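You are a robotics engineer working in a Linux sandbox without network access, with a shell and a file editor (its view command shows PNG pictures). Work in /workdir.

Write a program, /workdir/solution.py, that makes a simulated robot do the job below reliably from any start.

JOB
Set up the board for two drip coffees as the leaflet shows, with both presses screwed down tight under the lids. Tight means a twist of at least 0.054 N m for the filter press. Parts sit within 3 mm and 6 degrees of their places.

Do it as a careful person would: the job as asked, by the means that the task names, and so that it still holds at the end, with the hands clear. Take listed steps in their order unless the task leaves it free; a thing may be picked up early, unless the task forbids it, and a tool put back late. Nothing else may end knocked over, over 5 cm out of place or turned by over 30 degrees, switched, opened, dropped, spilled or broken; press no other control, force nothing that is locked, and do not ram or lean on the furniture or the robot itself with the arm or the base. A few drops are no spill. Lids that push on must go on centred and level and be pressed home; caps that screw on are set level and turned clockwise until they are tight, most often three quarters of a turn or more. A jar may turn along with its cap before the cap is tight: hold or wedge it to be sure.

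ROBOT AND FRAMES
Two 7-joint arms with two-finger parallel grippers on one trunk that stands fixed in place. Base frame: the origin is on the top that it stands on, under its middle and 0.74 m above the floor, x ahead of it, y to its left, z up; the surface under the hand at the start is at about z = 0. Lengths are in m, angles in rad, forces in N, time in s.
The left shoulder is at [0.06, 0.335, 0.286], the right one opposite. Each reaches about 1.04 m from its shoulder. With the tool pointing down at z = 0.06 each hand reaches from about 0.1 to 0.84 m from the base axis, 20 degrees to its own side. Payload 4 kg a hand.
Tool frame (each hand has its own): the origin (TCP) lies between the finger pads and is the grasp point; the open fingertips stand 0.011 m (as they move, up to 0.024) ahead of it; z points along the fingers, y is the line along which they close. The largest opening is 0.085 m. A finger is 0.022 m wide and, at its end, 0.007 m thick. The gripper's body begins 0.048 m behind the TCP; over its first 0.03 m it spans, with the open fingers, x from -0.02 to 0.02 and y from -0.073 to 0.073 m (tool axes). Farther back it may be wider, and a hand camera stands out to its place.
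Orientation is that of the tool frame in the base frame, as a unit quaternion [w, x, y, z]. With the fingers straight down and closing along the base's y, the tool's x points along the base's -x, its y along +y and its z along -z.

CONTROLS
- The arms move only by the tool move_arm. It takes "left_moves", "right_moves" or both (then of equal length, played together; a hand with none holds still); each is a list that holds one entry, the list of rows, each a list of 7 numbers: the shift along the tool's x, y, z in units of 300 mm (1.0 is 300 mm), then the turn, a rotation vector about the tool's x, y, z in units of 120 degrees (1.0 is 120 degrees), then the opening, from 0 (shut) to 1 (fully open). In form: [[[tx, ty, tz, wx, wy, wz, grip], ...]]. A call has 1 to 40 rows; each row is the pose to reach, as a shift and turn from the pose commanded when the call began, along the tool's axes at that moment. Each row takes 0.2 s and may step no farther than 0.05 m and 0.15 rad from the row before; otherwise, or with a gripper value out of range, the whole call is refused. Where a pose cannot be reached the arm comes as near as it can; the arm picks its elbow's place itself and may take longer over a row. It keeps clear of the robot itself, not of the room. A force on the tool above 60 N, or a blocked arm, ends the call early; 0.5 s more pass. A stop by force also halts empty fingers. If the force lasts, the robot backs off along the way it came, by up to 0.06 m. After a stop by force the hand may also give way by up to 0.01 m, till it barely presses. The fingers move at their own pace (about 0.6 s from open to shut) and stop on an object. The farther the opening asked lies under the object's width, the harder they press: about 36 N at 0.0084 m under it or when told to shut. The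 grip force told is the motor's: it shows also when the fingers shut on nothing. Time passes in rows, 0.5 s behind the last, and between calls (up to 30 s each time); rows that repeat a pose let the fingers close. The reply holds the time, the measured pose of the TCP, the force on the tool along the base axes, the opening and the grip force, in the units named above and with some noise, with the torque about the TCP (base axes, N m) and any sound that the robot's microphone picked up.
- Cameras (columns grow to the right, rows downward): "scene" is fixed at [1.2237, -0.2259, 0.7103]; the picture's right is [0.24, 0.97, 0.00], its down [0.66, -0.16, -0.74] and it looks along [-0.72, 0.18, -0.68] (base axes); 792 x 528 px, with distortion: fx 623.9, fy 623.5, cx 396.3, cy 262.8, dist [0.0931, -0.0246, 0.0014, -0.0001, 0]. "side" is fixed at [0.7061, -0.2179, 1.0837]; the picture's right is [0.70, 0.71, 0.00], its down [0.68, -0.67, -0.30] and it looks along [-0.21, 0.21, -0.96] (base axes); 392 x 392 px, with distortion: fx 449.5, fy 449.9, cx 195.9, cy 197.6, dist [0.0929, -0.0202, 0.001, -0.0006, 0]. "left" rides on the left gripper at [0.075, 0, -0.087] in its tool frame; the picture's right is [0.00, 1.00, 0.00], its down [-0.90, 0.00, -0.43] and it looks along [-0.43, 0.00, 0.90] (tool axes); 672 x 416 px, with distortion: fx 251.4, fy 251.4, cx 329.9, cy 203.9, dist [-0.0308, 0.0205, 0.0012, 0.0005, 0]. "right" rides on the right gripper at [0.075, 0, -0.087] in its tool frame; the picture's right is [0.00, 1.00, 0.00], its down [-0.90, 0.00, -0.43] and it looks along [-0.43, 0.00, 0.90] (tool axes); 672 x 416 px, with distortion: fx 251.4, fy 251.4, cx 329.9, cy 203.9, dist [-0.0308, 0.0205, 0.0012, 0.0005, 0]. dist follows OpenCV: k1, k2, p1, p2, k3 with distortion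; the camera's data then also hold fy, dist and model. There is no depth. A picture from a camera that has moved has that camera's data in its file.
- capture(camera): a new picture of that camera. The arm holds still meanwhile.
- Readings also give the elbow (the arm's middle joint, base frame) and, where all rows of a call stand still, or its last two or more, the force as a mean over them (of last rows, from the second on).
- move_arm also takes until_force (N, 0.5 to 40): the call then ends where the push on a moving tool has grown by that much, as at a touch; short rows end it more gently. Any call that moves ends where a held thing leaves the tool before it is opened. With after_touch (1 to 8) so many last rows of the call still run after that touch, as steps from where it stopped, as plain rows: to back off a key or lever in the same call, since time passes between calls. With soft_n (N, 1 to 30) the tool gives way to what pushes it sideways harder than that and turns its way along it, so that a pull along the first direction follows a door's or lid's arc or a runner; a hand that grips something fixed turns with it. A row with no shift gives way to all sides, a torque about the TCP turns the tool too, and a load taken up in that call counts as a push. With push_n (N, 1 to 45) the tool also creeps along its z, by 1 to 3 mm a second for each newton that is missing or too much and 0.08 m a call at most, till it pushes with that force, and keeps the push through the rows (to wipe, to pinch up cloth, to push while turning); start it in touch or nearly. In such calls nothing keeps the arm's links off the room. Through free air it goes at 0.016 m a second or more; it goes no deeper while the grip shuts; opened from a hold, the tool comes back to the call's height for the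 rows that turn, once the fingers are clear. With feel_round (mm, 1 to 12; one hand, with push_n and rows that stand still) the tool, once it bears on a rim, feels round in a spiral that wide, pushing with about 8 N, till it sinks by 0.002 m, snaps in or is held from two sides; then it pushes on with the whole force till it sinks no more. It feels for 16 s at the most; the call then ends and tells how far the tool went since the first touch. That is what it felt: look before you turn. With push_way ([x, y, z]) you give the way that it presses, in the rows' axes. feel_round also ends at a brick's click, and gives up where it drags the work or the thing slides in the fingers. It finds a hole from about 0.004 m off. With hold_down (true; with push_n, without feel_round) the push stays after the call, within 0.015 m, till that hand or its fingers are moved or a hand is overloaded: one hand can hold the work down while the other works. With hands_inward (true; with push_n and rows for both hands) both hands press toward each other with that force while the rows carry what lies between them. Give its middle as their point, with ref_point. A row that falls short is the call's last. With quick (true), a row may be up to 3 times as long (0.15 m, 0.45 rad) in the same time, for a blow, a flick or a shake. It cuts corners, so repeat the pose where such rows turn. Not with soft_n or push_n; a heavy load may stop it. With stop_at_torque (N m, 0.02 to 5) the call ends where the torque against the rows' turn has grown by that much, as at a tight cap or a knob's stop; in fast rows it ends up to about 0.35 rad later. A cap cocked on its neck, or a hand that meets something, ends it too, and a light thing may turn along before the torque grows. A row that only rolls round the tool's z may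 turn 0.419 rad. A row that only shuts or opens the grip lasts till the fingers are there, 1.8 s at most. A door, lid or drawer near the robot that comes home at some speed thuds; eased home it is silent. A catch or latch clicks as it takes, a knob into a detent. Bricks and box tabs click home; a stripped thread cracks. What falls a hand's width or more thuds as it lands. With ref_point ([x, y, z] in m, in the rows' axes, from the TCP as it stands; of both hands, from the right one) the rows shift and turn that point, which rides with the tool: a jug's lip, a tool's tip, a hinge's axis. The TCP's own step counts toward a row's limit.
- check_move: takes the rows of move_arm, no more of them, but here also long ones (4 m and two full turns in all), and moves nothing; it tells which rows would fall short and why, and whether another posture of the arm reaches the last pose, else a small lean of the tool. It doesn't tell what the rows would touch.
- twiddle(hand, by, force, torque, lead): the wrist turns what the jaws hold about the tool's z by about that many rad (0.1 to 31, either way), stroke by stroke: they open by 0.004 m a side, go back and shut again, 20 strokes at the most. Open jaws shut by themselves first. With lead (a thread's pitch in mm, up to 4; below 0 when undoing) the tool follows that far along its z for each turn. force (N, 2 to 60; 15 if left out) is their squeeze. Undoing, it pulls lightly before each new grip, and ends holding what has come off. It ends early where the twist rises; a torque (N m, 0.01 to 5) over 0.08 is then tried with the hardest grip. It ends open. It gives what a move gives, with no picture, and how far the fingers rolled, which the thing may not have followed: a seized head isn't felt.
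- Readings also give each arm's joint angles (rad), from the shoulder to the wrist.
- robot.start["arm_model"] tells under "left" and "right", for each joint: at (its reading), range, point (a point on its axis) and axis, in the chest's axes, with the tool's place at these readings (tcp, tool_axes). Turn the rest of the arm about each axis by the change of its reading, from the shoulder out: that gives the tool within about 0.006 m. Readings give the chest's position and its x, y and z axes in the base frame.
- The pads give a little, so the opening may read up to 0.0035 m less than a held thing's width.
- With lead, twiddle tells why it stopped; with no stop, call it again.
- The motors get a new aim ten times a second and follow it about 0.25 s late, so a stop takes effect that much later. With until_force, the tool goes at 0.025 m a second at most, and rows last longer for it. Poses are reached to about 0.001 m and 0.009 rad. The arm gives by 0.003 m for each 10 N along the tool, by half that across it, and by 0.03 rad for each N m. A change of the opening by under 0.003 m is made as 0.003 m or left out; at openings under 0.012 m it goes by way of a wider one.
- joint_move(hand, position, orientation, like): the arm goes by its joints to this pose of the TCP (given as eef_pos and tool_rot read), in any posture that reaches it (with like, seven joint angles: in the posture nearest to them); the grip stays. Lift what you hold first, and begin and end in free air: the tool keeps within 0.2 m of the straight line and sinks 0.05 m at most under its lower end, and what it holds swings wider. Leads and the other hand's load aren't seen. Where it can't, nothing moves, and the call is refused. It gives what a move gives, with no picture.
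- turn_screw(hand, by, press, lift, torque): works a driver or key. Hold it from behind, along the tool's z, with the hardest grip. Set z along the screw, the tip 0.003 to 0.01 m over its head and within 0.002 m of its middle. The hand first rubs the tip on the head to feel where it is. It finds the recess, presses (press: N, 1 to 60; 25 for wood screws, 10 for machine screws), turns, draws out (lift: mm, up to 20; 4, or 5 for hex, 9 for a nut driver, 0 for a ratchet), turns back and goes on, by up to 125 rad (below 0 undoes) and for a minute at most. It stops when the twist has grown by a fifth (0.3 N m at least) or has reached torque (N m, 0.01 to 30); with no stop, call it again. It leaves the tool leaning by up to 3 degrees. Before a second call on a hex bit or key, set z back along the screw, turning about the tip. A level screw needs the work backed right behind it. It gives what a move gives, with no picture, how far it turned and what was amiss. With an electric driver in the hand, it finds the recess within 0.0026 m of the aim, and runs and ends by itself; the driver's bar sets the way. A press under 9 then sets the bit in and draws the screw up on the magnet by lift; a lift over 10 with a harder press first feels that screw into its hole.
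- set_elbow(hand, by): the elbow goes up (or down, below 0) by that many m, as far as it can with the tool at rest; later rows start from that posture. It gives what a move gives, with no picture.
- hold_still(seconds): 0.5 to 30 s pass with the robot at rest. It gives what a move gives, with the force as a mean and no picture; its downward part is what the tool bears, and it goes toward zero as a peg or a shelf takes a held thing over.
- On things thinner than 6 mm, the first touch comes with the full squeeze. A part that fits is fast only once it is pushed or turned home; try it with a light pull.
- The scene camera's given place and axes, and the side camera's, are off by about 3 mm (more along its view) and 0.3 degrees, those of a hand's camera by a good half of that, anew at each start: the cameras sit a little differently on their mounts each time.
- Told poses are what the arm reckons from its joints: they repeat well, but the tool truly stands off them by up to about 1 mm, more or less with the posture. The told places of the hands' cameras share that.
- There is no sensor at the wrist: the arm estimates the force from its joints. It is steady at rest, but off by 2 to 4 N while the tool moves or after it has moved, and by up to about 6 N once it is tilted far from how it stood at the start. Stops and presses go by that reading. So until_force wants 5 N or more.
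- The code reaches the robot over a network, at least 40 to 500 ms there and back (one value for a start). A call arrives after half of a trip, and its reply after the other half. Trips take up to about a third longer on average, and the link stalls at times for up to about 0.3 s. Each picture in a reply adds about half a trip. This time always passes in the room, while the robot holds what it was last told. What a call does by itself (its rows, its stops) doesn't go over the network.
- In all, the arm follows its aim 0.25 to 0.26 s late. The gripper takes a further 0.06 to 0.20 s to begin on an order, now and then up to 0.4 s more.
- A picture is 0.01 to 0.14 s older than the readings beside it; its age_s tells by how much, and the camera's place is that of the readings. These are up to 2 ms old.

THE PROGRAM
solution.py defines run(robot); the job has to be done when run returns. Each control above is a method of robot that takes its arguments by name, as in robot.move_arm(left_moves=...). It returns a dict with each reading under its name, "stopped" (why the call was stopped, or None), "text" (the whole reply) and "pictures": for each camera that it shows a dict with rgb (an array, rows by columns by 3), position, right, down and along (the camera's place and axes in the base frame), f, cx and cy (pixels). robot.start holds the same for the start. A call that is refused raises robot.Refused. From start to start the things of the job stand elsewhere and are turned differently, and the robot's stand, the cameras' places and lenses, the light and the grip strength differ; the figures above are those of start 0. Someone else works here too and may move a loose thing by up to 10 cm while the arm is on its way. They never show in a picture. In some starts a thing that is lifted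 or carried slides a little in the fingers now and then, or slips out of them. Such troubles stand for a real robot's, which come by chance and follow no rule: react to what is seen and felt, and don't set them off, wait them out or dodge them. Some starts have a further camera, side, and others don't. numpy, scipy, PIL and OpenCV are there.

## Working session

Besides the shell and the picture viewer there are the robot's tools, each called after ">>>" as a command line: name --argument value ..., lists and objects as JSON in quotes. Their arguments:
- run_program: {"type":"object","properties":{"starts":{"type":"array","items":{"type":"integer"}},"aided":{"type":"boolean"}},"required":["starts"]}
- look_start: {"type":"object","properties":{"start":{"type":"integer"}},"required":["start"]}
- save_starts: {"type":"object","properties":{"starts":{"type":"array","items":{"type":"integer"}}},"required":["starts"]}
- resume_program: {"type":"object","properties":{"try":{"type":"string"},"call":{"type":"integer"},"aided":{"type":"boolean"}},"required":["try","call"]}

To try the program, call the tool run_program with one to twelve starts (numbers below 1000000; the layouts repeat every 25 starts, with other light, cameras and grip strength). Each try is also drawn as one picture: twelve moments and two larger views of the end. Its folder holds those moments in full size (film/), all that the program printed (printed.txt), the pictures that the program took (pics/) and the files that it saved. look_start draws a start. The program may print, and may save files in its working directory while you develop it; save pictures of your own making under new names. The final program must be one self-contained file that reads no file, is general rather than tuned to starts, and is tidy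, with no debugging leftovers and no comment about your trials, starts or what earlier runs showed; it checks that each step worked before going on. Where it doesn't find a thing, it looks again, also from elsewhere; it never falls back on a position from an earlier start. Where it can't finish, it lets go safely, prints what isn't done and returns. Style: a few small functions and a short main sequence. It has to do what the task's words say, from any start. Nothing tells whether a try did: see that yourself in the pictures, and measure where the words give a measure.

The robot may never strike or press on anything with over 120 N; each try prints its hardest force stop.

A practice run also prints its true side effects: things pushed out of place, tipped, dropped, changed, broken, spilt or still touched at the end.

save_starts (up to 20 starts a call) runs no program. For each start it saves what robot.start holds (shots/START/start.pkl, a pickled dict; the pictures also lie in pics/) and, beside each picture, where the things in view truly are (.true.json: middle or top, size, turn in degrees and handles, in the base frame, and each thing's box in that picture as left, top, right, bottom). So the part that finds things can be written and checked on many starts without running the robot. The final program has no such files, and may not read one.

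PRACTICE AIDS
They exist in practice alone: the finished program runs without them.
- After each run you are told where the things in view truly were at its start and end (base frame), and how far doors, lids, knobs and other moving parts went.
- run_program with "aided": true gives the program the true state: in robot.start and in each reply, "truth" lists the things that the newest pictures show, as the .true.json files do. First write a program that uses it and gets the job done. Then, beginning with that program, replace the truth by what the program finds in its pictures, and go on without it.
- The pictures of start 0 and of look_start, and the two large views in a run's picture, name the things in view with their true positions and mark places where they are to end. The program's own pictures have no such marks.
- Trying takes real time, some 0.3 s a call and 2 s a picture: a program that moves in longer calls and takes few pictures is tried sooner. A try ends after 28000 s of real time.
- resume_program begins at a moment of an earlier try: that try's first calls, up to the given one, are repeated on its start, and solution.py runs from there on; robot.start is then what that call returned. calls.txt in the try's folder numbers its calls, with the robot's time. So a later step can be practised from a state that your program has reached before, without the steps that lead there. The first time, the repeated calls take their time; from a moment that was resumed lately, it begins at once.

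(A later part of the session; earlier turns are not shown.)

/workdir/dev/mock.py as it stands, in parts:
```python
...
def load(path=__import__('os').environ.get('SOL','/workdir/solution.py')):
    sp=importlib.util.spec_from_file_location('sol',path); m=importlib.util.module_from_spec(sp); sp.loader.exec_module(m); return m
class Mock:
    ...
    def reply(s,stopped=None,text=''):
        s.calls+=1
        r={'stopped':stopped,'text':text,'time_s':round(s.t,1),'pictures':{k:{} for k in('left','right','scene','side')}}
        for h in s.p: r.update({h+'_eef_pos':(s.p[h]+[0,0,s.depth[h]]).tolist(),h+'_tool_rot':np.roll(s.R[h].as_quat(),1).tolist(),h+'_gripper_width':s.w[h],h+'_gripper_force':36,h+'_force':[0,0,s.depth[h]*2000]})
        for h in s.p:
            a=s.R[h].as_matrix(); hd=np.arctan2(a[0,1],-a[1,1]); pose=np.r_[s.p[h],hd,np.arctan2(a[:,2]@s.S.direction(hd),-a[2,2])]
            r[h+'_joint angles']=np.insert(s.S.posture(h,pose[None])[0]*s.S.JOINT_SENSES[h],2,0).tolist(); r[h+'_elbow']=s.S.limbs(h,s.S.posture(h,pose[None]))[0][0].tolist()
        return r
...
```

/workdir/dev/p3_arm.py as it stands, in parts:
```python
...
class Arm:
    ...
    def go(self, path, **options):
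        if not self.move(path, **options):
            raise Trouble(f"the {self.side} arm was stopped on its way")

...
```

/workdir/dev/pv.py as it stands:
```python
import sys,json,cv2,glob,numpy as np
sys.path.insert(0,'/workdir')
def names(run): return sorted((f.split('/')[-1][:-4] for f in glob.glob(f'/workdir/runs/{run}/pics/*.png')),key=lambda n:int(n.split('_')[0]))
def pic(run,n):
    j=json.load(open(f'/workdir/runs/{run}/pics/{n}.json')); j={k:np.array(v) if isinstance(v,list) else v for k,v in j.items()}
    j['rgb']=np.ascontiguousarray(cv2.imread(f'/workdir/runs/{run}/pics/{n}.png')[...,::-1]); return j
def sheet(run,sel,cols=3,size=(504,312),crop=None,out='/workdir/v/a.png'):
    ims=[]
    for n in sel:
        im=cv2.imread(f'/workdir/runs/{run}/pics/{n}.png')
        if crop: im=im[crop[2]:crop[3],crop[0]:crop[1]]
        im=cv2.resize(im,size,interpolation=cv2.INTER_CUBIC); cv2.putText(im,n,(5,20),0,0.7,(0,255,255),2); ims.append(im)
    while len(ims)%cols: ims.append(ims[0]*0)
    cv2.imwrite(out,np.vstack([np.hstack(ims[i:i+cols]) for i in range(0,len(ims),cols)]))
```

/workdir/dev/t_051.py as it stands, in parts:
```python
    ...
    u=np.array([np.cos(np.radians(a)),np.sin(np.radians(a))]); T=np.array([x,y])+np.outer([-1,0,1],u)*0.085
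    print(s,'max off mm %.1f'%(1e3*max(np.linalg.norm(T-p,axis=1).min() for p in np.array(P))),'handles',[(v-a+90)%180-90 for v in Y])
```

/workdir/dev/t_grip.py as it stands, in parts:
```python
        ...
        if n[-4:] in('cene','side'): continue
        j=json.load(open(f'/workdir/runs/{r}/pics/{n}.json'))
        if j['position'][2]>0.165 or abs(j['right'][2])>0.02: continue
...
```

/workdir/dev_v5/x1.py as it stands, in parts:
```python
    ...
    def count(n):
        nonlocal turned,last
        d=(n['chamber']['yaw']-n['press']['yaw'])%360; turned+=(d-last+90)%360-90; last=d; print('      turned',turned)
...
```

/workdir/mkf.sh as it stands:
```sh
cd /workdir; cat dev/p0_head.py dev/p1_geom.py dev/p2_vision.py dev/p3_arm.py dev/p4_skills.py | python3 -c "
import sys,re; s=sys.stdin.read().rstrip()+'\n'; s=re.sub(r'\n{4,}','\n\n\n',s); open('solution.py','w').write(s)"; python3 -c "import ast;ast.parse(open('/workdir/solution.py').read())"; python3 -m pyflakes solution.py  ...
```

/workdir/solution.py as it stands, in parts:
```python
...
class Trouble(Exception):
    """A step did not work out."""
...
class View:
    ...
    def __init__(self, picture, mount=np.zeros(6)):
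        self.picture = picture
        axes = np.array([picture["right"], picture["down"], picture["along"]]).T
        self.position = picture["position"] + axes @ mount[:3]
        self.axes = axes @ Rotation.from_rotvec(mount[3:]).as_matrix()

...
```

View /workdir/v/a.png

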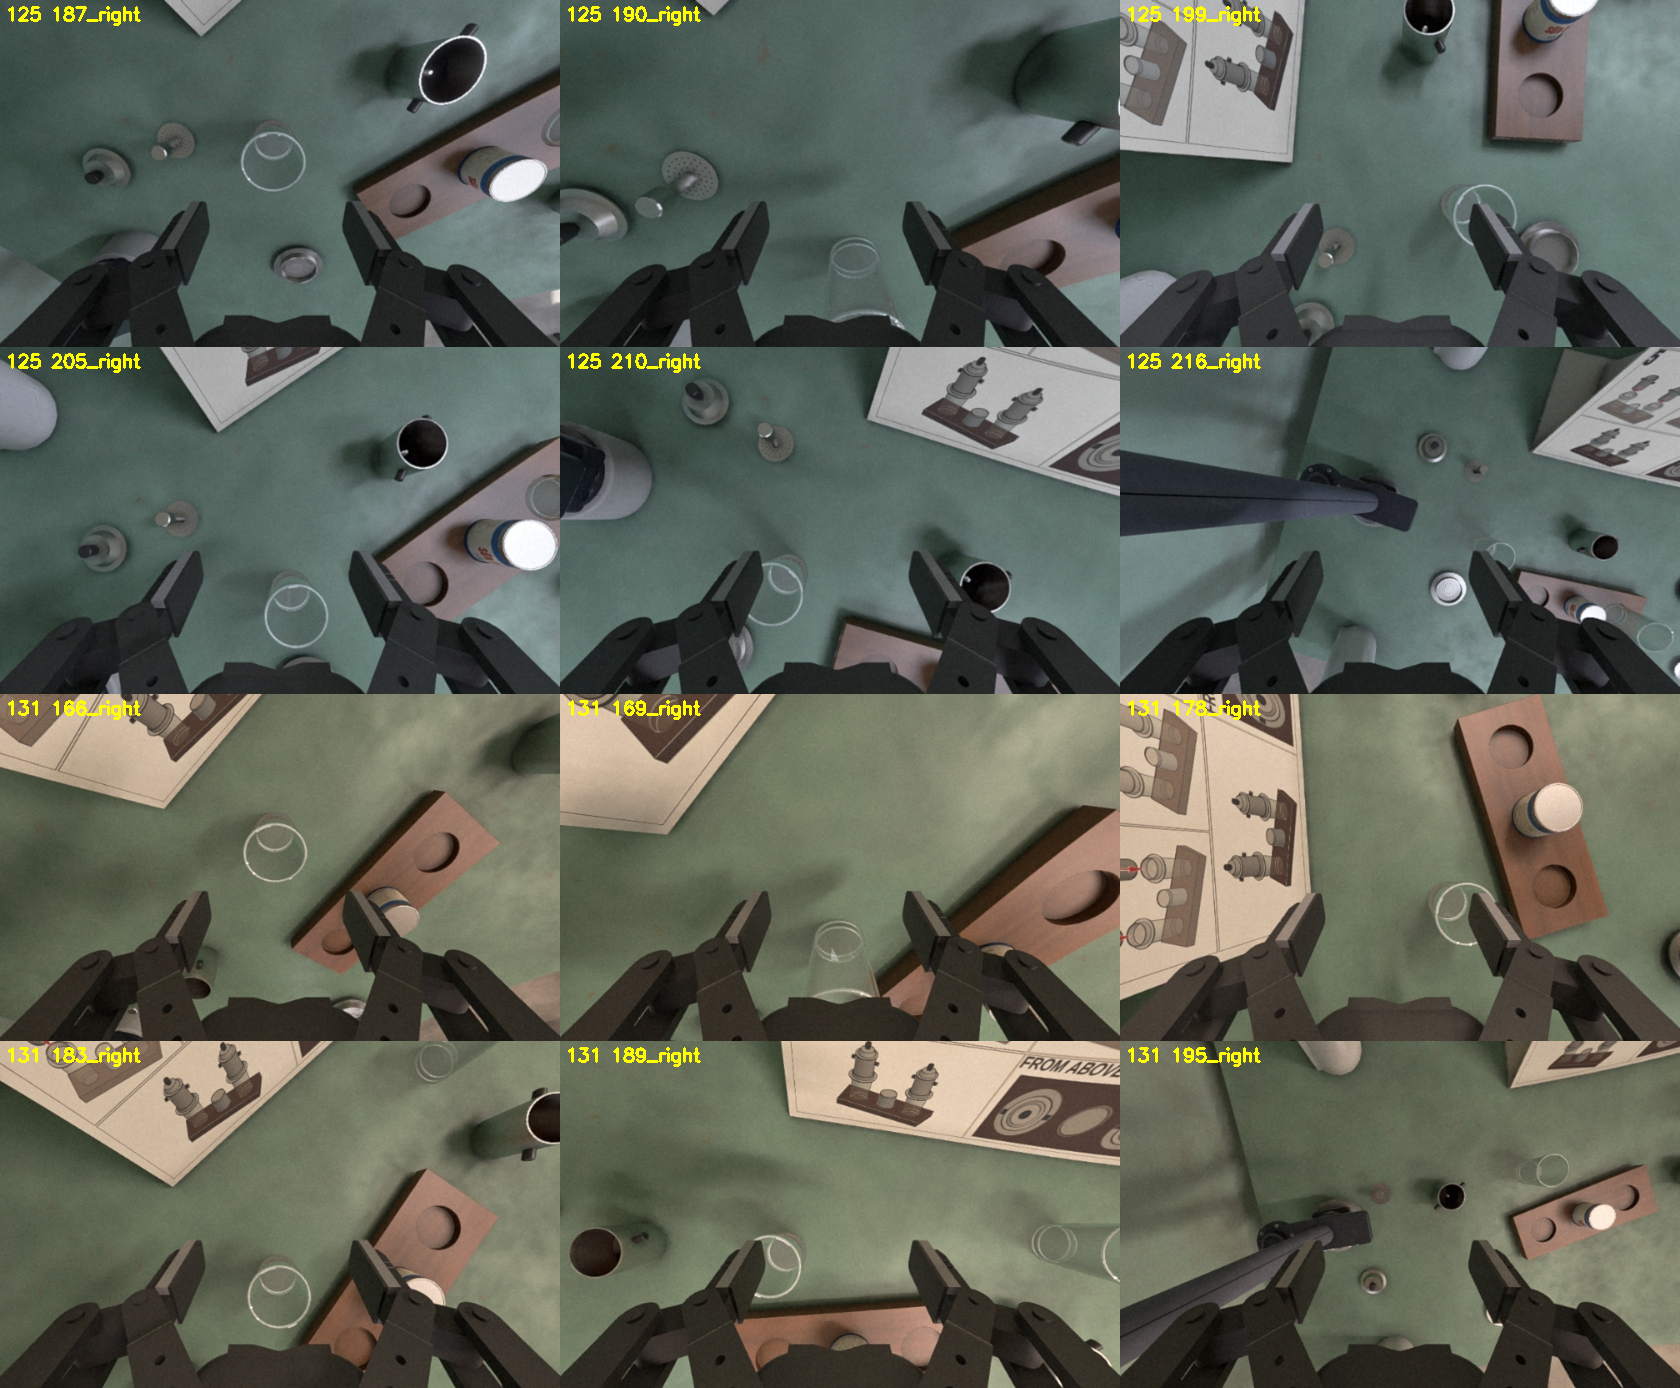

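```bash
cd /workdir/dev && python3 - <<'E'
f='/workdir/dev/p3_arm.py'; s=open(f).read()
a='raise Trouble(f"the {self.side} arm was stopped on its way")'
assert s.count(a)==2
open(f,'w').write(s.replace(a,'''raise Trouble(f"a move ended early ({self.reply['stopped']})")'''))
E
cd /workdir && sh mkf.sh && diff solution.py final_v3.py; cp solution.py final_v4.py; awk 'length>115' solution.py; grep -n "print(\|open(\|truth" solution.py; timeout 200 python3 dev/mock.py 9 12; SLIP=0.02 timeout 250 python3 dev/mock.py 4 | tail -8
```

```text
661c661
<             raise Trouble(f"a move ended early ({self.reply['stopped']})")
---
>             raise Trouble(f"the {self.side} arm was stopped on its way")
678c678
<             raise Trouble(f"a move ended early ({self.reply['stopped']})")
---
>             raise Trouble(f"the {self.side} arm was stopped on its way")
1307:            print("Trouble:", trouble)
1332:        print(f"Stopped, as {trouble}. Not done:", ", ".join(name for name, _ in main.table.open_steps()))
9 sim 1142 calls 983 11s gl:l0 gl:r10 ch:r20 pr:l-0 li:l-0 {'rroll3.8'} slips 0 done 11 [1440, 1440]
12 sim 1071 calls 938 7s pl:r-0 pl:l10 pr:l10 li:r-0 {'lroll3.8'} slips 0 done 11 [1440, 1440]
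4 sim 1092 calls 951 8s gl:r45 pl:r10 li:l-0 li:l20 {'rroll3.8'} slips 0 done 11 [1440, 1440]
     
```

>>> run_program --starts '[136,137,138,139,140,141,142,143,144,145,146,147]'

```text
start 136: the program ran to its end; ended at 1102 s after 882 calls; force stops 0; side effects: none; picture: runs/052_start136/film.png
truly, at the start (base frame, m): coffee serving board middle [0.462, -0.13, 0.01], turned 6.0 degrees; coffee glass middle [0.184, -0.097, 0.036], turned -122.0 degrees; drip plate middle [0.432, 0.095, 0.009], turned 23.0 degrees; filter chamber middle [0.281, 0.02, 0.028], turned 63.0 degrees; filter lid middle [0.17, 0.003, 0.017], turned -72.0 degrees; coffee glass middle [0.534, 0.026, 0.036], turned -84.0 degrees; drip plate middle [0.672, 0.037, 0.009], turned 135.0 degrees; filter chamber middle [0.713, -0.104, 0.028], turned -160.0 degrees; filter lid middle [0.836, -0.165, 0.017], turned -50.0 degrees; condensed milk tin middle [0.278, -0.275, 0.023], turned -118.0 degrees; filter press middle [0.304, 0.138, 0.023], turned -1.0 degrees; filter press middle [0.779, 0.158, 0.023], turned -39.0 degrees; drip coffee leaflet middle [0.426, 0.307, 0.133], turned 0.0 degrees
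truly, at the end (base frame, m): coffee serving board middle [0.462, -0.13, 0.01], turned 6.0 degrees; coffee glass middle [0.378, -0.139, 0.048], turned -157.0 degrees; drip plate middle [0.379, -0.139, 0.087], turned 2.0 degrees; filter chamber middle [0.378, -0.139, 0.114], turned 6.0 degrees; filter lid middle [0.547, -0.122, 0.152], turned -121.0 degrees; coffee glass middle [0.547, -0.123, 0.048], turned -102.0 degrees; drip plate middle [0.547, -0.122, 0.087], turned 120.0 degrees; filter chamber middle [0.547, -0.122, 0.114], turned -174.0 degrees; filter lid middle [0.379, -0.139, 0.152], turned -31.0 degrees; condensed milk tin middle [0.463, -0.13, 0.035], turned -157.0 degrees; filter press middle [0.547, -0.122, 0.127], turned -39.0 degrees; filter press middle [0.378, -0.139, 0.127], turned -101.0 degrees

start 137: the program ran to its end; ended at 1783 s after 1117 calls; force stops 0; side effects: none; picture: runs/052_start137/film.png
truly, at the start (base frame, m): coffee serving board middle [0.458, 0.055, 0.01], turned 176.0 degrees; coffee glass middle [0.479, -0.122, 0.036], turned -148.0 degrees; drip plate middle [0.779, 0.235, 0.009], turned 26.0 degrees; filter chamber middle [0.622, -0.057, 0.028], turned -20.0 degrees; filter lid middle [0.725, -0.113, 0.017], turned -170.0 degrees; coffee glass middle [0.372, 0.221, 0.036], turned -21.0 degrees; drip plate middle [0.228, 0.159, 0.009], turned -118.0 degrees; filter chamber middle [0.319, -0.167, 0.028], turned -51.0 degrees; filter lid middle [0.202, 0.05, 0.017], turned -122.0 degrees; condensed milk tin middle [0.607, 0.233, 0.023], turned 64.0 degrees; filter press middle [0.723, 0.078, 0.023], turned 125.0 degrees; filter press middle [0.357, -0.049, 0.023], turned -173.0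 degrees; drip coffee leaflet middle [0.614, -0.296, 0.133], turned 175.0 degrees
truly, at the end (base frame, m): coffee serving board middle [0.458, 0.055, 0.01], turned 176.0 degrees; coffee glass middle [0.542, 0.049, 0.048], turned -135.0 degrees; drip plate middle [0.373, 0.06, 0.087], turned -11.0 degrees; filter chamber middle [0.542, 0.049, 0.114], turned -3.0 degrees; filter lid middle [0.372, 0.061, 0.152], turned -89.0 degrees; coffee glass middle [0.373, 0.06, 0.048], turned -46.0 degrees; drip plate middle [0.542, 0.049, 0.087], turned -156.0 degrees; filter chamber middle [0.373, 0.061, 0.114], turned -3.0 degrees; filter lid middle [0.542, 0.049, 0.152], turned -133.0 degrees; condensed milk tin middle [0.458, 0.055, 0.035], turned 25.0 degrees; filter press middle [0.373, 0.061, 0.127], turned 105.0 degrees; filter press middle [0.542, 0.049, 0.127], turned -151.0 degrees
Trouble: a move ended early (stopped (left hand): the held thing left the tool; the commanded pose is now the measured one)
Trouble: a move ended early (stopped in row 1 (left hand): the held thing left the tool; the commanded pose is now the measured one)
Trouble: a move ended early (stopped in row 5 (left hand): the held thing left the tool; the commanded pose is now the measured one)
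Trouble: a move ended early (stopped in row 3 (left hand): the held thing left the tool; the commanded pose is now the measured one)

start 138: the program ran to its end; ended at 1319 s after 944 calls; force stops 0; side effects: none; picture: runs/052_start138/film.png
truly, at the start (base frame, m): coffee serving board middle [0.548, 0.052, 0.01], turned 176.0 degrees; coffee glass middle [0.925, -0.076, 0.036], turned 89.0 degrees; drip plate middle [0.749, 0.117, 0.009], turned -19.0 degrees; filter chamber middle [0.542, 0.239, 0.028], turned -130.0 degrees; filter lid middle [0.83, 0.014, 0.017], turned -94.0 degrees; coffee glass middle [0.076, 0.093, 0.036], turned -150.0 degrees; drip plate middle [0.314, 0.11, 0.009], turned 60.0 degrees; filter chamber middle [0.319, -0.034, 0.028], turned 74.0 degrees; filter lid middle [0.185, -0.18, 0.017], turned 40.0 degrees; condensed milk tin middle [0.411, -0.131, 0.023], turned -138.0 degrees; filter press middle [0.633, -0.07, 0.023], turned -22.0 degrees; filter press middle [0.217, 0.218, 0.023], turned -96.0 degrees; drip coffee leaflet middle [0.637, -0.282, 0.133], turned 178.0 degrees
truly, at the end (base frame, m): coffee serving board middle [0.548, 0.052, 0.01], turned 176.0 degrees; coffee glass middle [0.633, 0.047, 0.048], turned 120.0 degrees; drip plate middle [0.633, 0.048, 0.087], turned -23.0 degrees; filter chamber middle [0.464, 0.057, 0.114], turned 177.0 degrees; filter lid middle [0.633, 0.047, 0.152], turned -98.0 degrees; coffee glass middle [0.464, 0.059, 0.048], turned -102.0 degrees; drip plate middle [0.463, 0.058, 0.087], turned 36.0 degrees; filter chamber middle [0.632, 0.047, 0.114], turned 177.0 degrees; filter lid middle [0.463, 0.058, 0.152], turned 83.0 degrees; condensed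 milk tin middle [0.548, 0.052, 0.035], turned -115.0 degrees; filter press middle [0.464, 0.057, 0.127], turned -21.0 degrees

start 139: the program ran to its end; ended at 1185 s after 873 calls; force stops 0; side effects: none; picture: runs/052_start139/film.png
truly, at the start (base frame, m): coffee serving board middle [0.549, -0.154, 0.01], turned 82.0 degrees; coffee glass middle [0.419, -0.039, 0.036], turned 111.0 degrees; drip plate middle [0.313, -0.083, 0.009], turned -4.0 degrees; filter chamber middle [0.479, 0.123, 0.028], turned 35.0 degrees; filter lid middle [0.062, -0.102, 0.017], turned -66.0 degrees; coffee glass middle [0.679, -0.185, 0.036], turned -37.0 degrees; drip plate middle [0.71, -0.089, 0.009], turned 2.0 degrees; filter chamber middle [0.772, 0.048, 0.028], turned 178.0 degrees; filter lid middle [0.882, -0.025, 0.017], turned -88.0 degrees; condensed milk tin middle [0.244, 0.069, 0.023], turned 72.0 degrees; filter press middle [0.24, 0.155, 0.023], turned -27.0 degrees; filter press middle [0.815, 0.204, 0.023], turned -77.0 degrees; drip coffee leaflet middle [0.517, 0.298, 0.133], turned -6.0 degrees
truly, at the end (base frame, m): coffee serving board middle [0.549, -0.154, 0.01], turned 82.0 degrees; coffee glass middle [0.561, -0.069, 0.048], turned 102.0 degrees; drip plate middle [0.536, -0.238, 0.087], turned -60.0 degrees; filter chamber middle [0.562, -0.069, 0.114], turned 81.0 degrees; filter lid middle [0.561, -0.07, 0.152], turned -72.0 degrees; coffee glass middle [0.536, -0.237, 0.048], turned -21.0 degrees; drip plate middle [0.561, -0.07, 0.087], turned 12.0 degrees; filter chamber middle [0.537, -0.238, 0.114], turned 82.0 degrees; filter lid middle [0.536, -0.237, 0.152], turned -97.0 degrees; condensed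 milk tin middle [0.549, -0.154, 0.035], turned 27.0 degrees; filter press middle [0.562, -0.069, 0.127], turned -69.0 degrees; filter press middle [0.537, -0.238, 0.127], turned -176.0 degrees

start 140: the program ran to its end; ended at 2072 s after 1182 calls; force stops 0; side effects: none; picture: runs/052_start140/film.png
truly, at the start (base frame, m): coffee serving board middle [0.273, 0.22, 0.01], turned 144.0 degrees; coffee glass middle [0.578, 0.358, 0.036], turned 8.0 degrees; drip plate middle [0.517, 0.532, 0.009], turned 148.0 degrees; filter chamber middle [0.67, 0.538, 0.028], turned -43.0 degrees; filter lid middle [0.358, 0.35, 0.017], turned 152.0 degrees; coffee glass middle [0.227, -0.001, 0.036], turned 125.0 degrees; drip plate middle [0.05, 0.153, 0.009], turned 101.0 degrees; filter chamber middle [0.176, -0.111, 0.028], turned 59.0 degrees; filter lid middle [-0.028, -0.142, 0.017], turned 2.0 degrees; condensed milk tin middle [0.643, 0.242, 0.023], turned 9.0 degrees; filter press middle [0.654, 0.424, 0.023], turned -180.0 degrees; filter press middle [0.354, -0.054, 0.023], turned 162.0 degrees; drip coffee leaflet middle [0.58, -0.087, 0.133], turned -134.0 degrees
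truly, at the end (base frame, m): coffee serving board middle [0.273, 0.221, 0.01], turned 144.0 degrees; coffee glass middle [0.202, 0.271, 0.048], turned -33.0 degrees; drip plate middle [0.203, 0.271, 0.087], turned 75.0 degrees; filter chamber middle [0.204, 0.271, 0.114], turned -36.0 degrees; filter lid middle [0.341, 0.171, 0.152], turned 68.0 degrees; coffee glass middle [0.341, 0.171, 0.048], turned 153.0 degrees; drip plate middle [0.342, 0.171, 0.087], turned 76.0 degrees; filter chamber middle [0.341, 0.171, 0.114], turned 144.0 degrees; filter lid middle [0.204, 0.271, 0.152], turned -88.0 degrees; condensed milk tin middle [0.272, 0.222, 0.035], turned 5.0 degrees; filter press middle [0.204, 0.271, 0.127], turned 105.0 degrees
Trouble: a move ended early (stopped (left hand): the held thing left the tool; the commanded pose is now the measured one)
Trouble: a move ended early (stopped (right hand): the held thing left the tool; the commanded pose is now the measured one)

start 141: the program ran to its end; ended at 1341 s after 954 calls; force stops 0; side effects: none; picture: runs/052_start141/film.png
truly, at the start (base frame, m): coffee serving board middle [0.5, -0.103, 0.01], turned -2.0 degrees; coffee glass middle [0.372, -0.216, 0.036], turned 32.0 degrees; drip plate middle [0.189, -0.217, 0.009], turned 123.0 degrees; filter chamber middle [0.299, 0.062, 0.028], turned -142.0 degrees; filter lid middle [0.18, 0.117, 0.017], turned -155.0 degrees; coffee glass middle [0.698, -0.039, 0.036], turned -166.0 degrees; drip plate middle [0.626, 0.066, 0.009], turned 16.0 degrees; filter chamber middle [0.938, -0.06, 0.028], turned 134.0 degrees; filter lid middle [0.667, -0.221, 0.017], turned -140.0 degrees; condensed milk tin middle [0.089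, -0.103, 0.023], turned -36.0 degrees; filter press middle [0.42, 0.083, 0.023], turned -35.0 degrees; filter press middle [0.815, -0.044, 0.023], turned -63.0 degrees; drip coffee leaflet middle [0.475, 0.282, 0.133], turned -1.0 degrees
truly, at the end (base frame, m): coffee serving board middle [0.5, -0.103, 0.01], turned -2.0 degrees; coffee glass middle [0.414, -0.099, 0.048], turned 41.0 degrees; drip plate middle [0.584, -0.106, 0.087], turned 85.0 degrees; filter chamber middle [0.415, -0.099, 0.114], turned 178.0 degrees; filter lid middle [0.414, -0.1, 0.152], turned 163.0 degrees; coffee glass middle [0.584, -0.105, 0.048], turned -101.0 degrees; drip plate middle [0.414, -0.1, 0.087], turned 12.0 degrees; filter chamber middle [0.585, -0.106, 0.114], turned -2.0 degrees; filter lid middle [0.584, -0.106, 0.152], turned -127.0 degrees; condensed milk tin middle [0.499, -0.102, 0.035], turned -39.0 degrees; filter press middle [0.415, -0.099, 0.127], turned -50.0 degrees; filter press middle [0.585, -0.106, 0.127], turned -60.0 degrees

start 142: the program ran to its end; ended at 1210 s after 919 calls; force stops 0; side effects: none; picture: runs/052_start142/film.png
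truly, at the start (base frame, m): coffee serving board middle [0.197, -0.118, 0.01], turned -68.0 degrees; coffee glass middle [0.185, 0.1, 0.036], turned -145.0 degrees; drip plate middle [0.398, 0.426, 0.009], turned 145.0 degrees; filter chamber middle [0.299, 0.221, 0.028], turned -21.0 degrees; filter lid middle [0.17, 0.342, 0.017], turned 34.0 degrees; coffee glass middle [0.42, -0.481, 0.036], turned -63.0 degrees; drip plate middle [0.177, -0.363, 0.009], turned -81.0 degrees; filter chamber middle [0.398, -0.174, 0.028], turned -59.0 degrees; filter lid middle [0.385, -0.277, 0.017], turned 89.0 degrees; condensed milk tin middle [0.428, 0.187, 0.023], turned 140.0 degrees; filter press middle [0.35, 0.008, 0.023], turned -47.0 degrees; filter press middle [0.282, -0.316, 0.023], turned 14.0 degrees; drip coffee leaflet middle [0.613, 0.084, 0.133], turned -87.0 degrees
truly, at the end (base frame, m): coffee serving board middle [0.197, -0.118, 0.01], turned -68.0 degrees; coffee glass middle [0.166, -0.04, 0.048], turned -178.0 degrees; drip plate middle [0.165, -0.04, 0.087], turned 56.0 degrees; filter chamber middle [0.165, -0.039, 0.114], turned -68.0 degrees; filter lid middle [0.228, -0.196, 0.152], turned -45.0 degrees; coffee glass middle [0.229, -0.197, 0.048], turned -27.0 degrees; drip plate middle [0.228, -0.197, 0.087], turned 169.0 degrees; filter chamber middle [0.228, -0.197, 0.114], turned -68.0 degrees; filter lid middle [0.165, -0.039, 0.152], turned 77.0 degrees; condensed milk tin middle [0.197, -0.118, 0.035], turned 88.0 degrees; filter press middle [0.165, -0.039, 0.127], turned 11.0 degrees

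start 143: the program ran to its end; ended at 1270 s after 957 calls; force stops 0; side effects: none; picture: runs/052_start143/film.png
truly, at the start (base frame, m): coffee serving board middle [0.235, 0.05, 0.01], turned -90.0 degrees; coffee glass middle [0.229, 0.475, 0.036], turned 174.0 degrees; drip plate middle [0.2, 0.265, 0.009], turned -148.0 degrees; filter chamber middle [0.407, 0.11, 0.028], turned 171.0 degrees; filter lid middle [0.484, 0.288, 0.017], turned -8.0 degrees; coffee glass middle [0.227, -0.338, 0.036], turned -56.0 degrees; drip plate middle [0.263, -0.214, 0.009], turned 60.0 degrees; filter chamber middle [0.404, -0.274, 0.028], turned -13.0 degrees; filter lid middle [0.415, -0.375, 0.017], turned -132.0 degrees; condensed milk tin middle [0.115, -0.001, 0.023], turned 9.0 degrees; filter press middle [0.341, 0.469, 0.023], turned 125.0 degrees; filter press middle [0.375, 0.021, 0.023], turned 58.0 degrees; drip coffee leaflet middle [0.57, 0.006, 0.133], turned -91.0 degrees
truly, at the end (base frame, m): coffee serving board middle [0.235, 0.05, 0.01], turned -90.0 degrees; coffee glass middle [0.236, 0.136, 0.048], turned 38.0 degrees; drip plate middle [0.236, -0.035, 0.087], turned 172.0 degrees; filter chamber middle [0.235, 0.135, 0.114], turned -90.0 degrees; filter lid middle [0.235, 0.134, 0.152], turned -21.0 degrees; coffee glass middle [0.236, -0.035, 0.048], turned -15.0 degrees; drip plate middle [0.236, 0.135, 0.087], turned 106.0 degrees; filter chamber middle [0.236, -0.036, 0.114], turned 91.0 degrees; filter lid middle [0.235, -0.036, 0.152], turned -66.0 degrees; condensed milk tin middle [0.236, 0.051, 0.035], turned 41.0 degrees; filter press middle [0.235, 0.135, 0.127], turned 80.0 degrees; filter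 press middle [0.236, -0.036, 0.127], turned 70.0 degrees

start 144: the program ran to its end; ended at 1538 s after 932 calls; force stops 0; side effects: none; picture: runs/052_start144/film.png
truly, at the start (base frame, m): coffee serving board middle [0.503, 0.085, 0.01], turned 175.0 degrees; coffee glass middle [0.506, -0.061, 0.036], turned 139.0 degrees; drip plate middle [0.682, -0.118, 0.009], turned -18.0 degrees; filter chamber middle [0.991, 0.099, 0.028], turned 79.0 degrees; filter lid middle [0.83, -0.186, 0.017], turned 46.0 degrees; coffee glass middle [0.076, -0.165, 0.036], turned 126.0 degrees; drip plate middle [0.257, 0.162, 0.009], turned 129.0 degrees; filter chamber middle [0.246, -0.142, 0.028], turned -51.0 degrees; filter lid middle [0.373, -0.078, 0.017], turned -80.0 degrees; condensed milk tin middle [0.719, 0.052, 0.023], turned -127.0 degrees; filter press middle [0.662, 0.201, 0.023], turned 84.0 degrees; filter press middle [0.192, -0.027, 0.023], turned -74.0 degrees; drip coffee leaflet middle [0.504, -0.319, 0.133], turned 179.0 degrees
truly, at the end (base frame, m): coffee serving board middle [0.503, 0.085, 0.01], turned 175.0 degrees; coffee glass middle [0.588, 0.077, 0.048], turned 151.0 degrees; drip plate middle [0.418, 0.09, 0.087], turned -10.0 degrees; filter chamber middle [0.419, 0.091, 0.114], turned -4.0 degrees; filter lid middle [0.418, 0.091, 0.152], turned 101.0 degrees; coffee glass middle [0.419, 0.09, 0.048], turned 135.0 degrees; drip plate middle [0.589, 0.078, 0.087], turned 145.0 degrees; filter chamber middle [0.589, 0.077, 0.114], turned -3.0 degrees; filter lid middle [0.589, 0.077, 0.152], turned -52.0 degrees; condensed milk tin middle [0.503, 0.084, 0.035], turned -132.0 degrees; filter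 press middle [0.589, 0.077, 0.127], turned -26.0 degrees
Trouble: a move ended early (stopped in row 4 (left hand): the held thing left the tool; the commanded pose is now the measured one)

start 145: the program ran to its end; ended at 1168 s after 922 calls; force stops 0; side effects: none; picture: runs/052_start145/film.png
truly, at the start (base frame, m): coffee serving board middle [0.545, 0.158, 0.01], turned 31.0 degrees; coffee glass middle [0.57, -0.014, 0.036], turned -119.0 degrees; drip plate middle [0.931, 0.078, 0.009], turned 106.0 degrees; filter chamber middle [0.865, -0.138, 0.028], turned -69.0 degrees; filter lid middle [0.77, 0.223, 0.017], turned 115.0 degrees; coffee glass middle [0.315, -0.024, 0.036], turned -86.0 degrees; drip plate middle [0.15, 0.17, 0.009], turned -27.0 degrees; filter chamber middle [0.321, 0.066, 0.028], turned -155.0 degrees; filter lid middle [0.214, -0.03, 0.017], turned -38.0 degrees; condensed milk tin middle [0.508, -0.119, 0.023], turned -96.0 degrees; filter press middle [0.665, -0.048, 0.023], turned 53.0 degrees; filter press middle [0.13, 0.001, 0.023], turned 116.0 degrees; drip coffee leaflet middle [0.431, -0.282, 0.133], turned 179.0 degrees
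truly, at the end (base frame, m): coffee serving board middle [0.545, 0.158, 0.01], turned 31.0 degrees; coffee glass middle [0.618, 0.203, 0.048], turned -101.0 degrees; drip plate middle [0.472, 0.115, 0.087], turned 86.0 degrees; filter chamber middle [0.472, 0.114, 0.114], turned 31.0 degrees; filter lid middle [0.471, 0.115, 0.152], turned 96.0 degrees; coffee glass middle [0.473, 0.114, 0.048], turned -50.0 degrees; drip plate middle [0.618, 0.203, 0.087], turned -48.0 degrees; filter chamber middle [0.618, 0.202, 0.114], turned -148.0 degrees; filter lid middle [0.618, 0.203, 0.152], turned 15.0 degrees; condensed milk tin middle [0.545, 0.159, 0.035], turned -63.0 degrees; filter press middle [0.472, 0.114, 0.127], turned 101.0 degrees; filter press middle [0.618, 0.202, 0.127], turned 126.0 degrees

start 146: the program ran to its end; ended at 1412 s after 1086 calls; force stops 0; side effects: none; picture: runs/052_start146/film.png
truly, at the start (base frame, m): coffee serving board middle [0.189, 0.171, 0.01], turned 95.0 degrees; coffee glass middle [0.513, 0.292, 0.036], turned 142.0 degrees; drip plate middle [0.178, 0.393, 0.009], turned 72.0 degrees; filter chamber middle [0.355, 0.299, 0.028], turned -22.0 degrees; filter lid middle [0.312, 0.568, 0.017], turned -3.0 degrees; coffee glass middle [0.131, -0.088, 0.036], turned -19.0 degrees; drip plate middle [0.259, -0.375, 0.009], turned 152.0 degrees; filter chamber middle [0.392, 0.025, 0.028], turned 14.0 degrees; filter lid middle [0.19, -0.181, 0.017], turned -31.0 degrees; condensed milk tin middle [0.252, -0.02, 0.023], turned 10.0 degrees; filter press middle [0.355, 0.201, 0.023], turned 133.0 degrees; filter press middle [0.415, -0.176, 0.023], turned -72.0 degrees; drip coffee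 leaflet middle [0.587, -0.003, 0.133], turned -87.0 degrees
truly, at the end (base frame, m): coffee serving board middle [0.189, 0.171, 0.01], turned 95.0 degrees; coffee glass middle [0.197, 0.087, 0.048], turned 136.0 degrees; drip plate middle [0.197, 0.086, 0.087], turned -8.0 degrees; filter chamber middle [0.196, 0.087, 0.114], turned -85.0 degrees; filter lid middle [0.196, 0.086, 0.152], turned -71.0 degrees; coffee glass middle [0.181, 0.256, 0.048], turned -12.0 degrees; drip plate middle [0.181, 0.256, 0.087], turned 177.0 degrees; filter chamber middle [0.181, 0.255, 0.114], turned 95.0 degrees; filter lid middle [0.182, 0.255, 0.152], turned -16.0 degrees; condensed milk tin middle [0.189, 0.171, 0.035], turned 28.0 degrees

start 147: the program ran to its end; ended at 1487 s after 964 calls; force stops 0; side effects: none; picture: runs/052_start147/film.png
truly, at the start (base frame, m): coffee serving board middle [0.488, -0.175, 0.01], turned -140.0 degrees; coffee glass middle [0.404, 0.063, 0.036], turned 119.0 degrees; drip plate middle [0.17, -0.139, 0.009], turned -152.0 degrees; filter chamber middle [0.294, 0.104, 0.028], turned -93.0 degrees; filter lid middle [0.3, -0.003, 0.017], turned -117.0 degrees; coffee glass middle [0.708, -0.026, 0.036], turned 114.0 degrees; drip plate middle [0.728, -0.208, 0.009], turned 101.0 degrees; filter chamber middle [0.628, 0.107, 0.028], turned 148.0 degrees; filter lid middle [0.945, -0.202, 0.017], turned 165.0 degrees; condensed milk tin middle [0.531, 0.033, 0.023], turned 55.0 degrees; filter press middle [0.523, 0.112, 0.023], turned -148.0 degrees; filter press middle [0.859, 0.0, 0.023], turned 103.0 degrees; drip coffee leaflet middle [0.604, 0.296, 0.133], turned -8.0 degrees
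truly, at the end (base frame, m): coffee serving board middle [0.488, -0.175, 0.01], turned -140.0 degrees; coffee glass middle [0.424, -0.231, 0.048], turned 83.0 degrees; drip plate middle [0.553, -0.12, 0.087], turned -154.0 degrees; filter chamber middle [0.424, -0.231, 0.114], turned -139.0 degrees; filter lid middle [0.424, -0.231, 0.152], turned -155.0 degrees; coffee glass middle [0.553, -0.121, 0.048], turned 103.0 degrees; drip plate middle [0.424, -0.231, 0.087], turned 101.0 degrees; filter chamber middle [0.553, -0.12, 0.114], turned 40.0 degrees; filter lid middle [0.552, -0.12, 0.152], turned 178.0 degrees; condensed milk tin middle [0.489, -0.175, 0.035], turned 12.0 degrees; filter press middle [0.424, -0.231, 0.127], turned -176.0 degrees; filter press middle [0.553, -0.12, 0.127], turned 103.0 degrees
Trouble: a move ended early (stopped in row 5 (left hand): the held thing left the tool; the commanded pose is now the measured one)
```

```bash
cd /workdir && cmp solution.py final_v4.py && cmp solution.py runs/052_start147/solution.py && python3 - <<'E'
import sys; sys.path.insert(0,'/workdir/dev')
from pv import *
D={136:((.462,-.13,6),[(.378,-.139),(.379,-.139),(.547,-.122),(.547,-.123),(.463,-.13)],[6,-174]),
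137:((.458,.055,176),[(.542,.049),(.373,.06),(.372,.061),(.373,.061),(.458,.055)],[-3,-3]),
138:((.548,.052,176),[(.633,.047),(.633,.048),(.464,.057),(.464,.059),(.463,.058),(.632,.047),(.548,.052)],[177,177]),
139:((.549,-.154,82),[(.561,-.069),(.536,-.238),(.562,-.069),(.561,-.07),(.536,-.237),(.537,-.238),(.549,-.154)],[81,82]),
140:((.273,.221,144),[(.202,.271),(.203,.271),(.204,.271),(.341,.171),(.342,.171),(.272,.222)],[-36,144]),
141:((.5,-.103,-2),[(.414,-.099),(.584,-.106),(.415,-.099),(.414,-.1),(.584,-.105),(.585,-.106),(.499,-.102)],[178,-2]),
142:((.197,-.118,-68),[(.166,-.04),(.165,-.04),(.165,-.039),(.228,-.196),(.229,-.197),(.228,-.197),(.197,-.118)],[-68,-68]),
143:((.235,.05,-90),[(.236,.136),(.236,-.035),(.235,.135),(.235,.134),(.236,.135),(.236,-.036),(.235,-.036),(.236,.051)],[-90,91]),
144:((.503,.085,175),[(.588,.077),(.418,.09),(.419,.091),(.418,.091),(.419,.09),(.589,.078),(.589,.077),(.503,.084)],[-4,-3]),
145:((.545,.158,31),[(.618,.203),(.472,.115),(.472,.114),(.471,.115),(.473,.114),(.618,.202),(.545,.159)],[31,-148]),
146:((.189,.171,95),[(.197,.087),(.197,.086),(.196,.087),(.196,.086),(.181,.256),(.181,.255),(.182,.255),(.189,.171)],[-85,95]),
147:((.488,-.175,-140),[(.424,-.231),(.553,-.12),(.553,-.121),(.552,-.12),(.489,-.175)],[-139,40])}
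rows=[]
for s,((x,y,a),P,Y) in D.items():
    u=np.array([np.cos(np.radians(a)),np.sin(np.radians(a))]); T=np.array([x,y])+np.outer([-1,0,1],u)*0.085
    r=f'052_start{s}'; c={0:[],2:[]}; last={0:[],2:[]}
    for n in names(r):
        if n[-4:] in('cene','side'): continue
        p=np.array(json.load(open(f'runs/{r}/pics/{n}.json'))['position'])
        for k in c:
            if np.linalg.norm(p[:2]-T[k])<0.025 and p[2]>0.29:
                last[k].append(n)
                if abs(p[2]-0.308)<0.004: c[k].append(n)
    print(s,'max off mm %.1f'%(1e3*max(np.linalg.norm(T-p,axis=1).min() for p in np.array(P))),'handles',[(v-a+90)%180-90 for v in Y],'looks',len(c[0]),len(c[2]))
    if s in (138,140,142,144,146):
        ims=[]
        for n in (c[0][-1],last[0][-1],c[2][-1],last[2][-1]):
            im=cv2.resize(cv2.imread(f'runs/{r}/pics/{n}.png')[0:220,165:495],(390,260)); cv2.putText(im,f'{s} {n}',(5,20),0,0.6,(0,255,255),2); ims.append(im)
        rows.append(np.hstack(ims))
cv2.imwrite('v/a.png',np.vstack(rows))
E
```

```text
136 max off mm 1.9 handles [0, 0] looks 20 20
137 max off mm 1.2 handles [1, 1] looks 19 19
138 max off mm 1.9 handles [1, 1] looks 20 19
139 max off mm 1.7 handles [-1, 0] looks 19 19
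140 max off mm 2.2 handles [0, 0] looks 19 20
141 max off mm 1.5 handles [0, 0] looks 20 20
142 max off mm 1.2 handles [0, 0] looks 19 21
143 max off mm 1.4 handles [0, 1] looks 19 19
144 max off mm 2.5 handles [1, 2] looks 19 19
145 max off mm 1.4 handles [0, 1] looks 19 20
146 max off mm 0.9 handles [0, 0] looks 19 25
147 max off mm 1.8 handles [1, 0] looks 19 20
```

View /workdir/v/a.png

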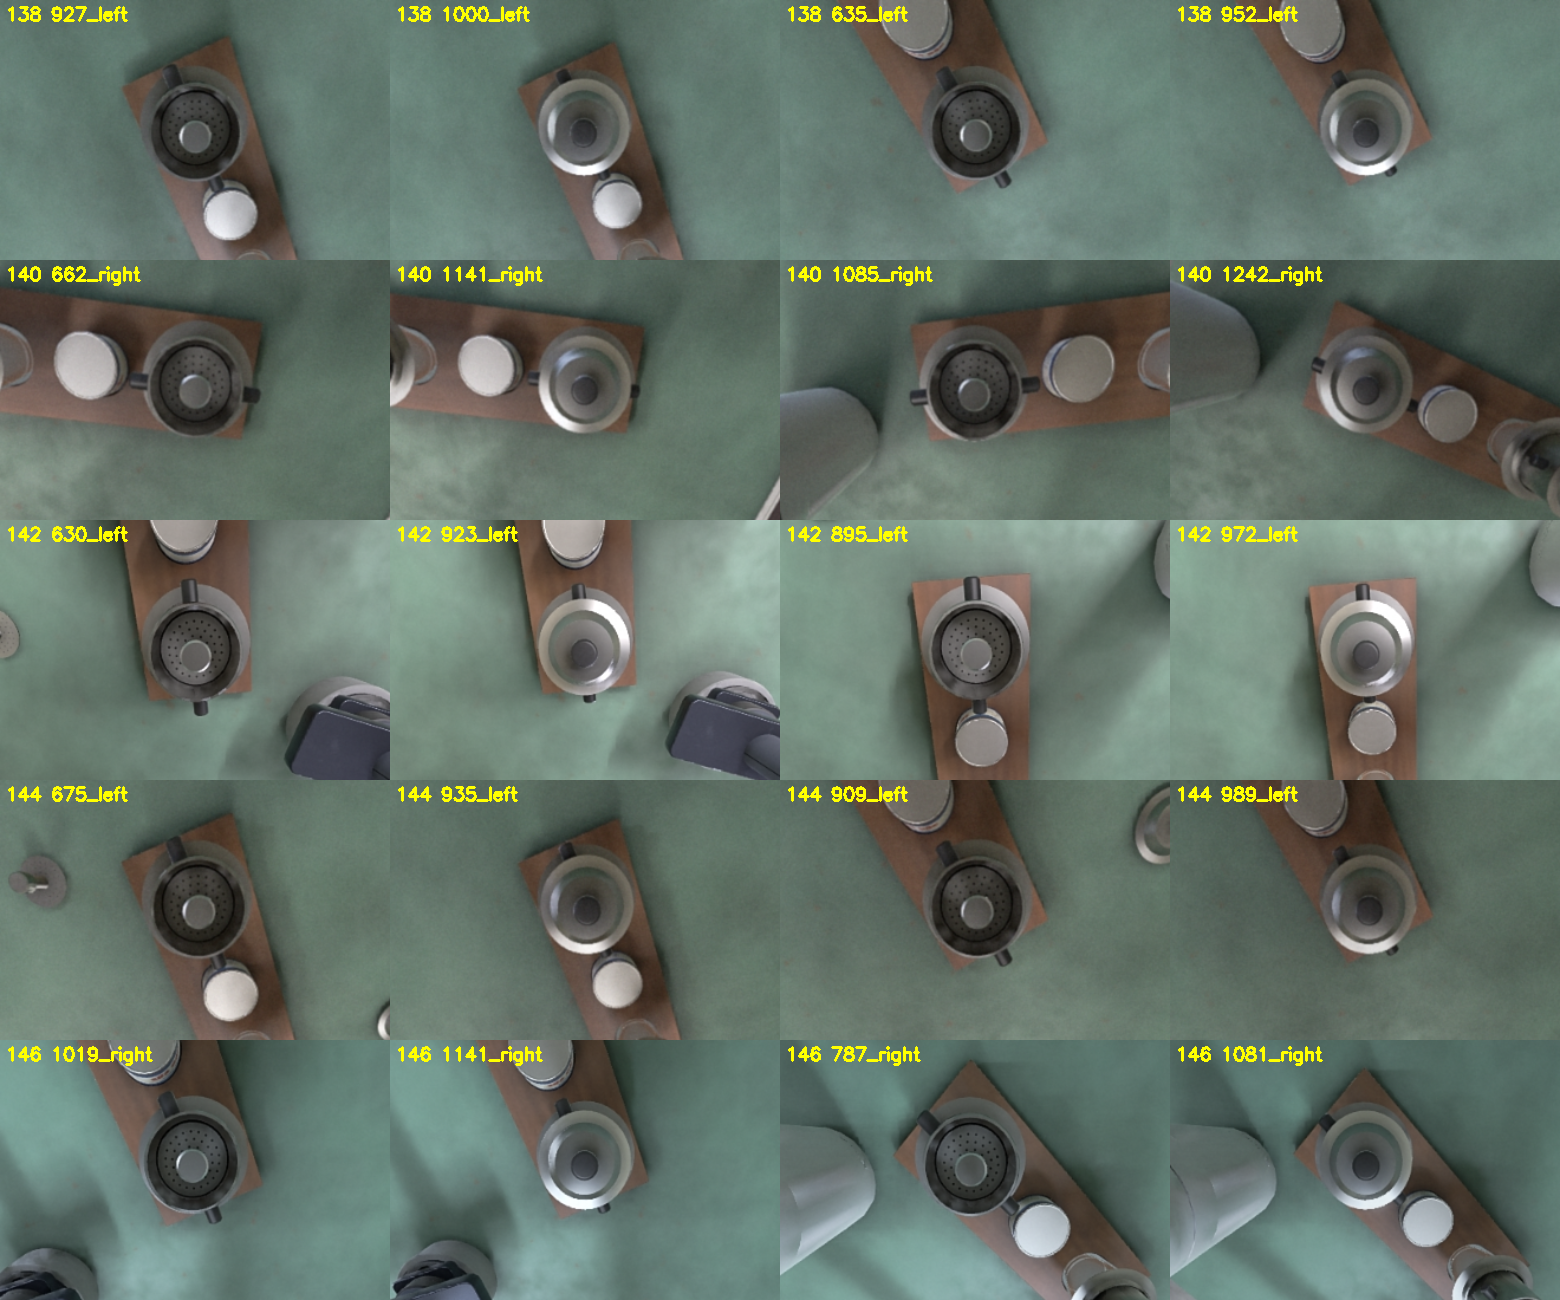

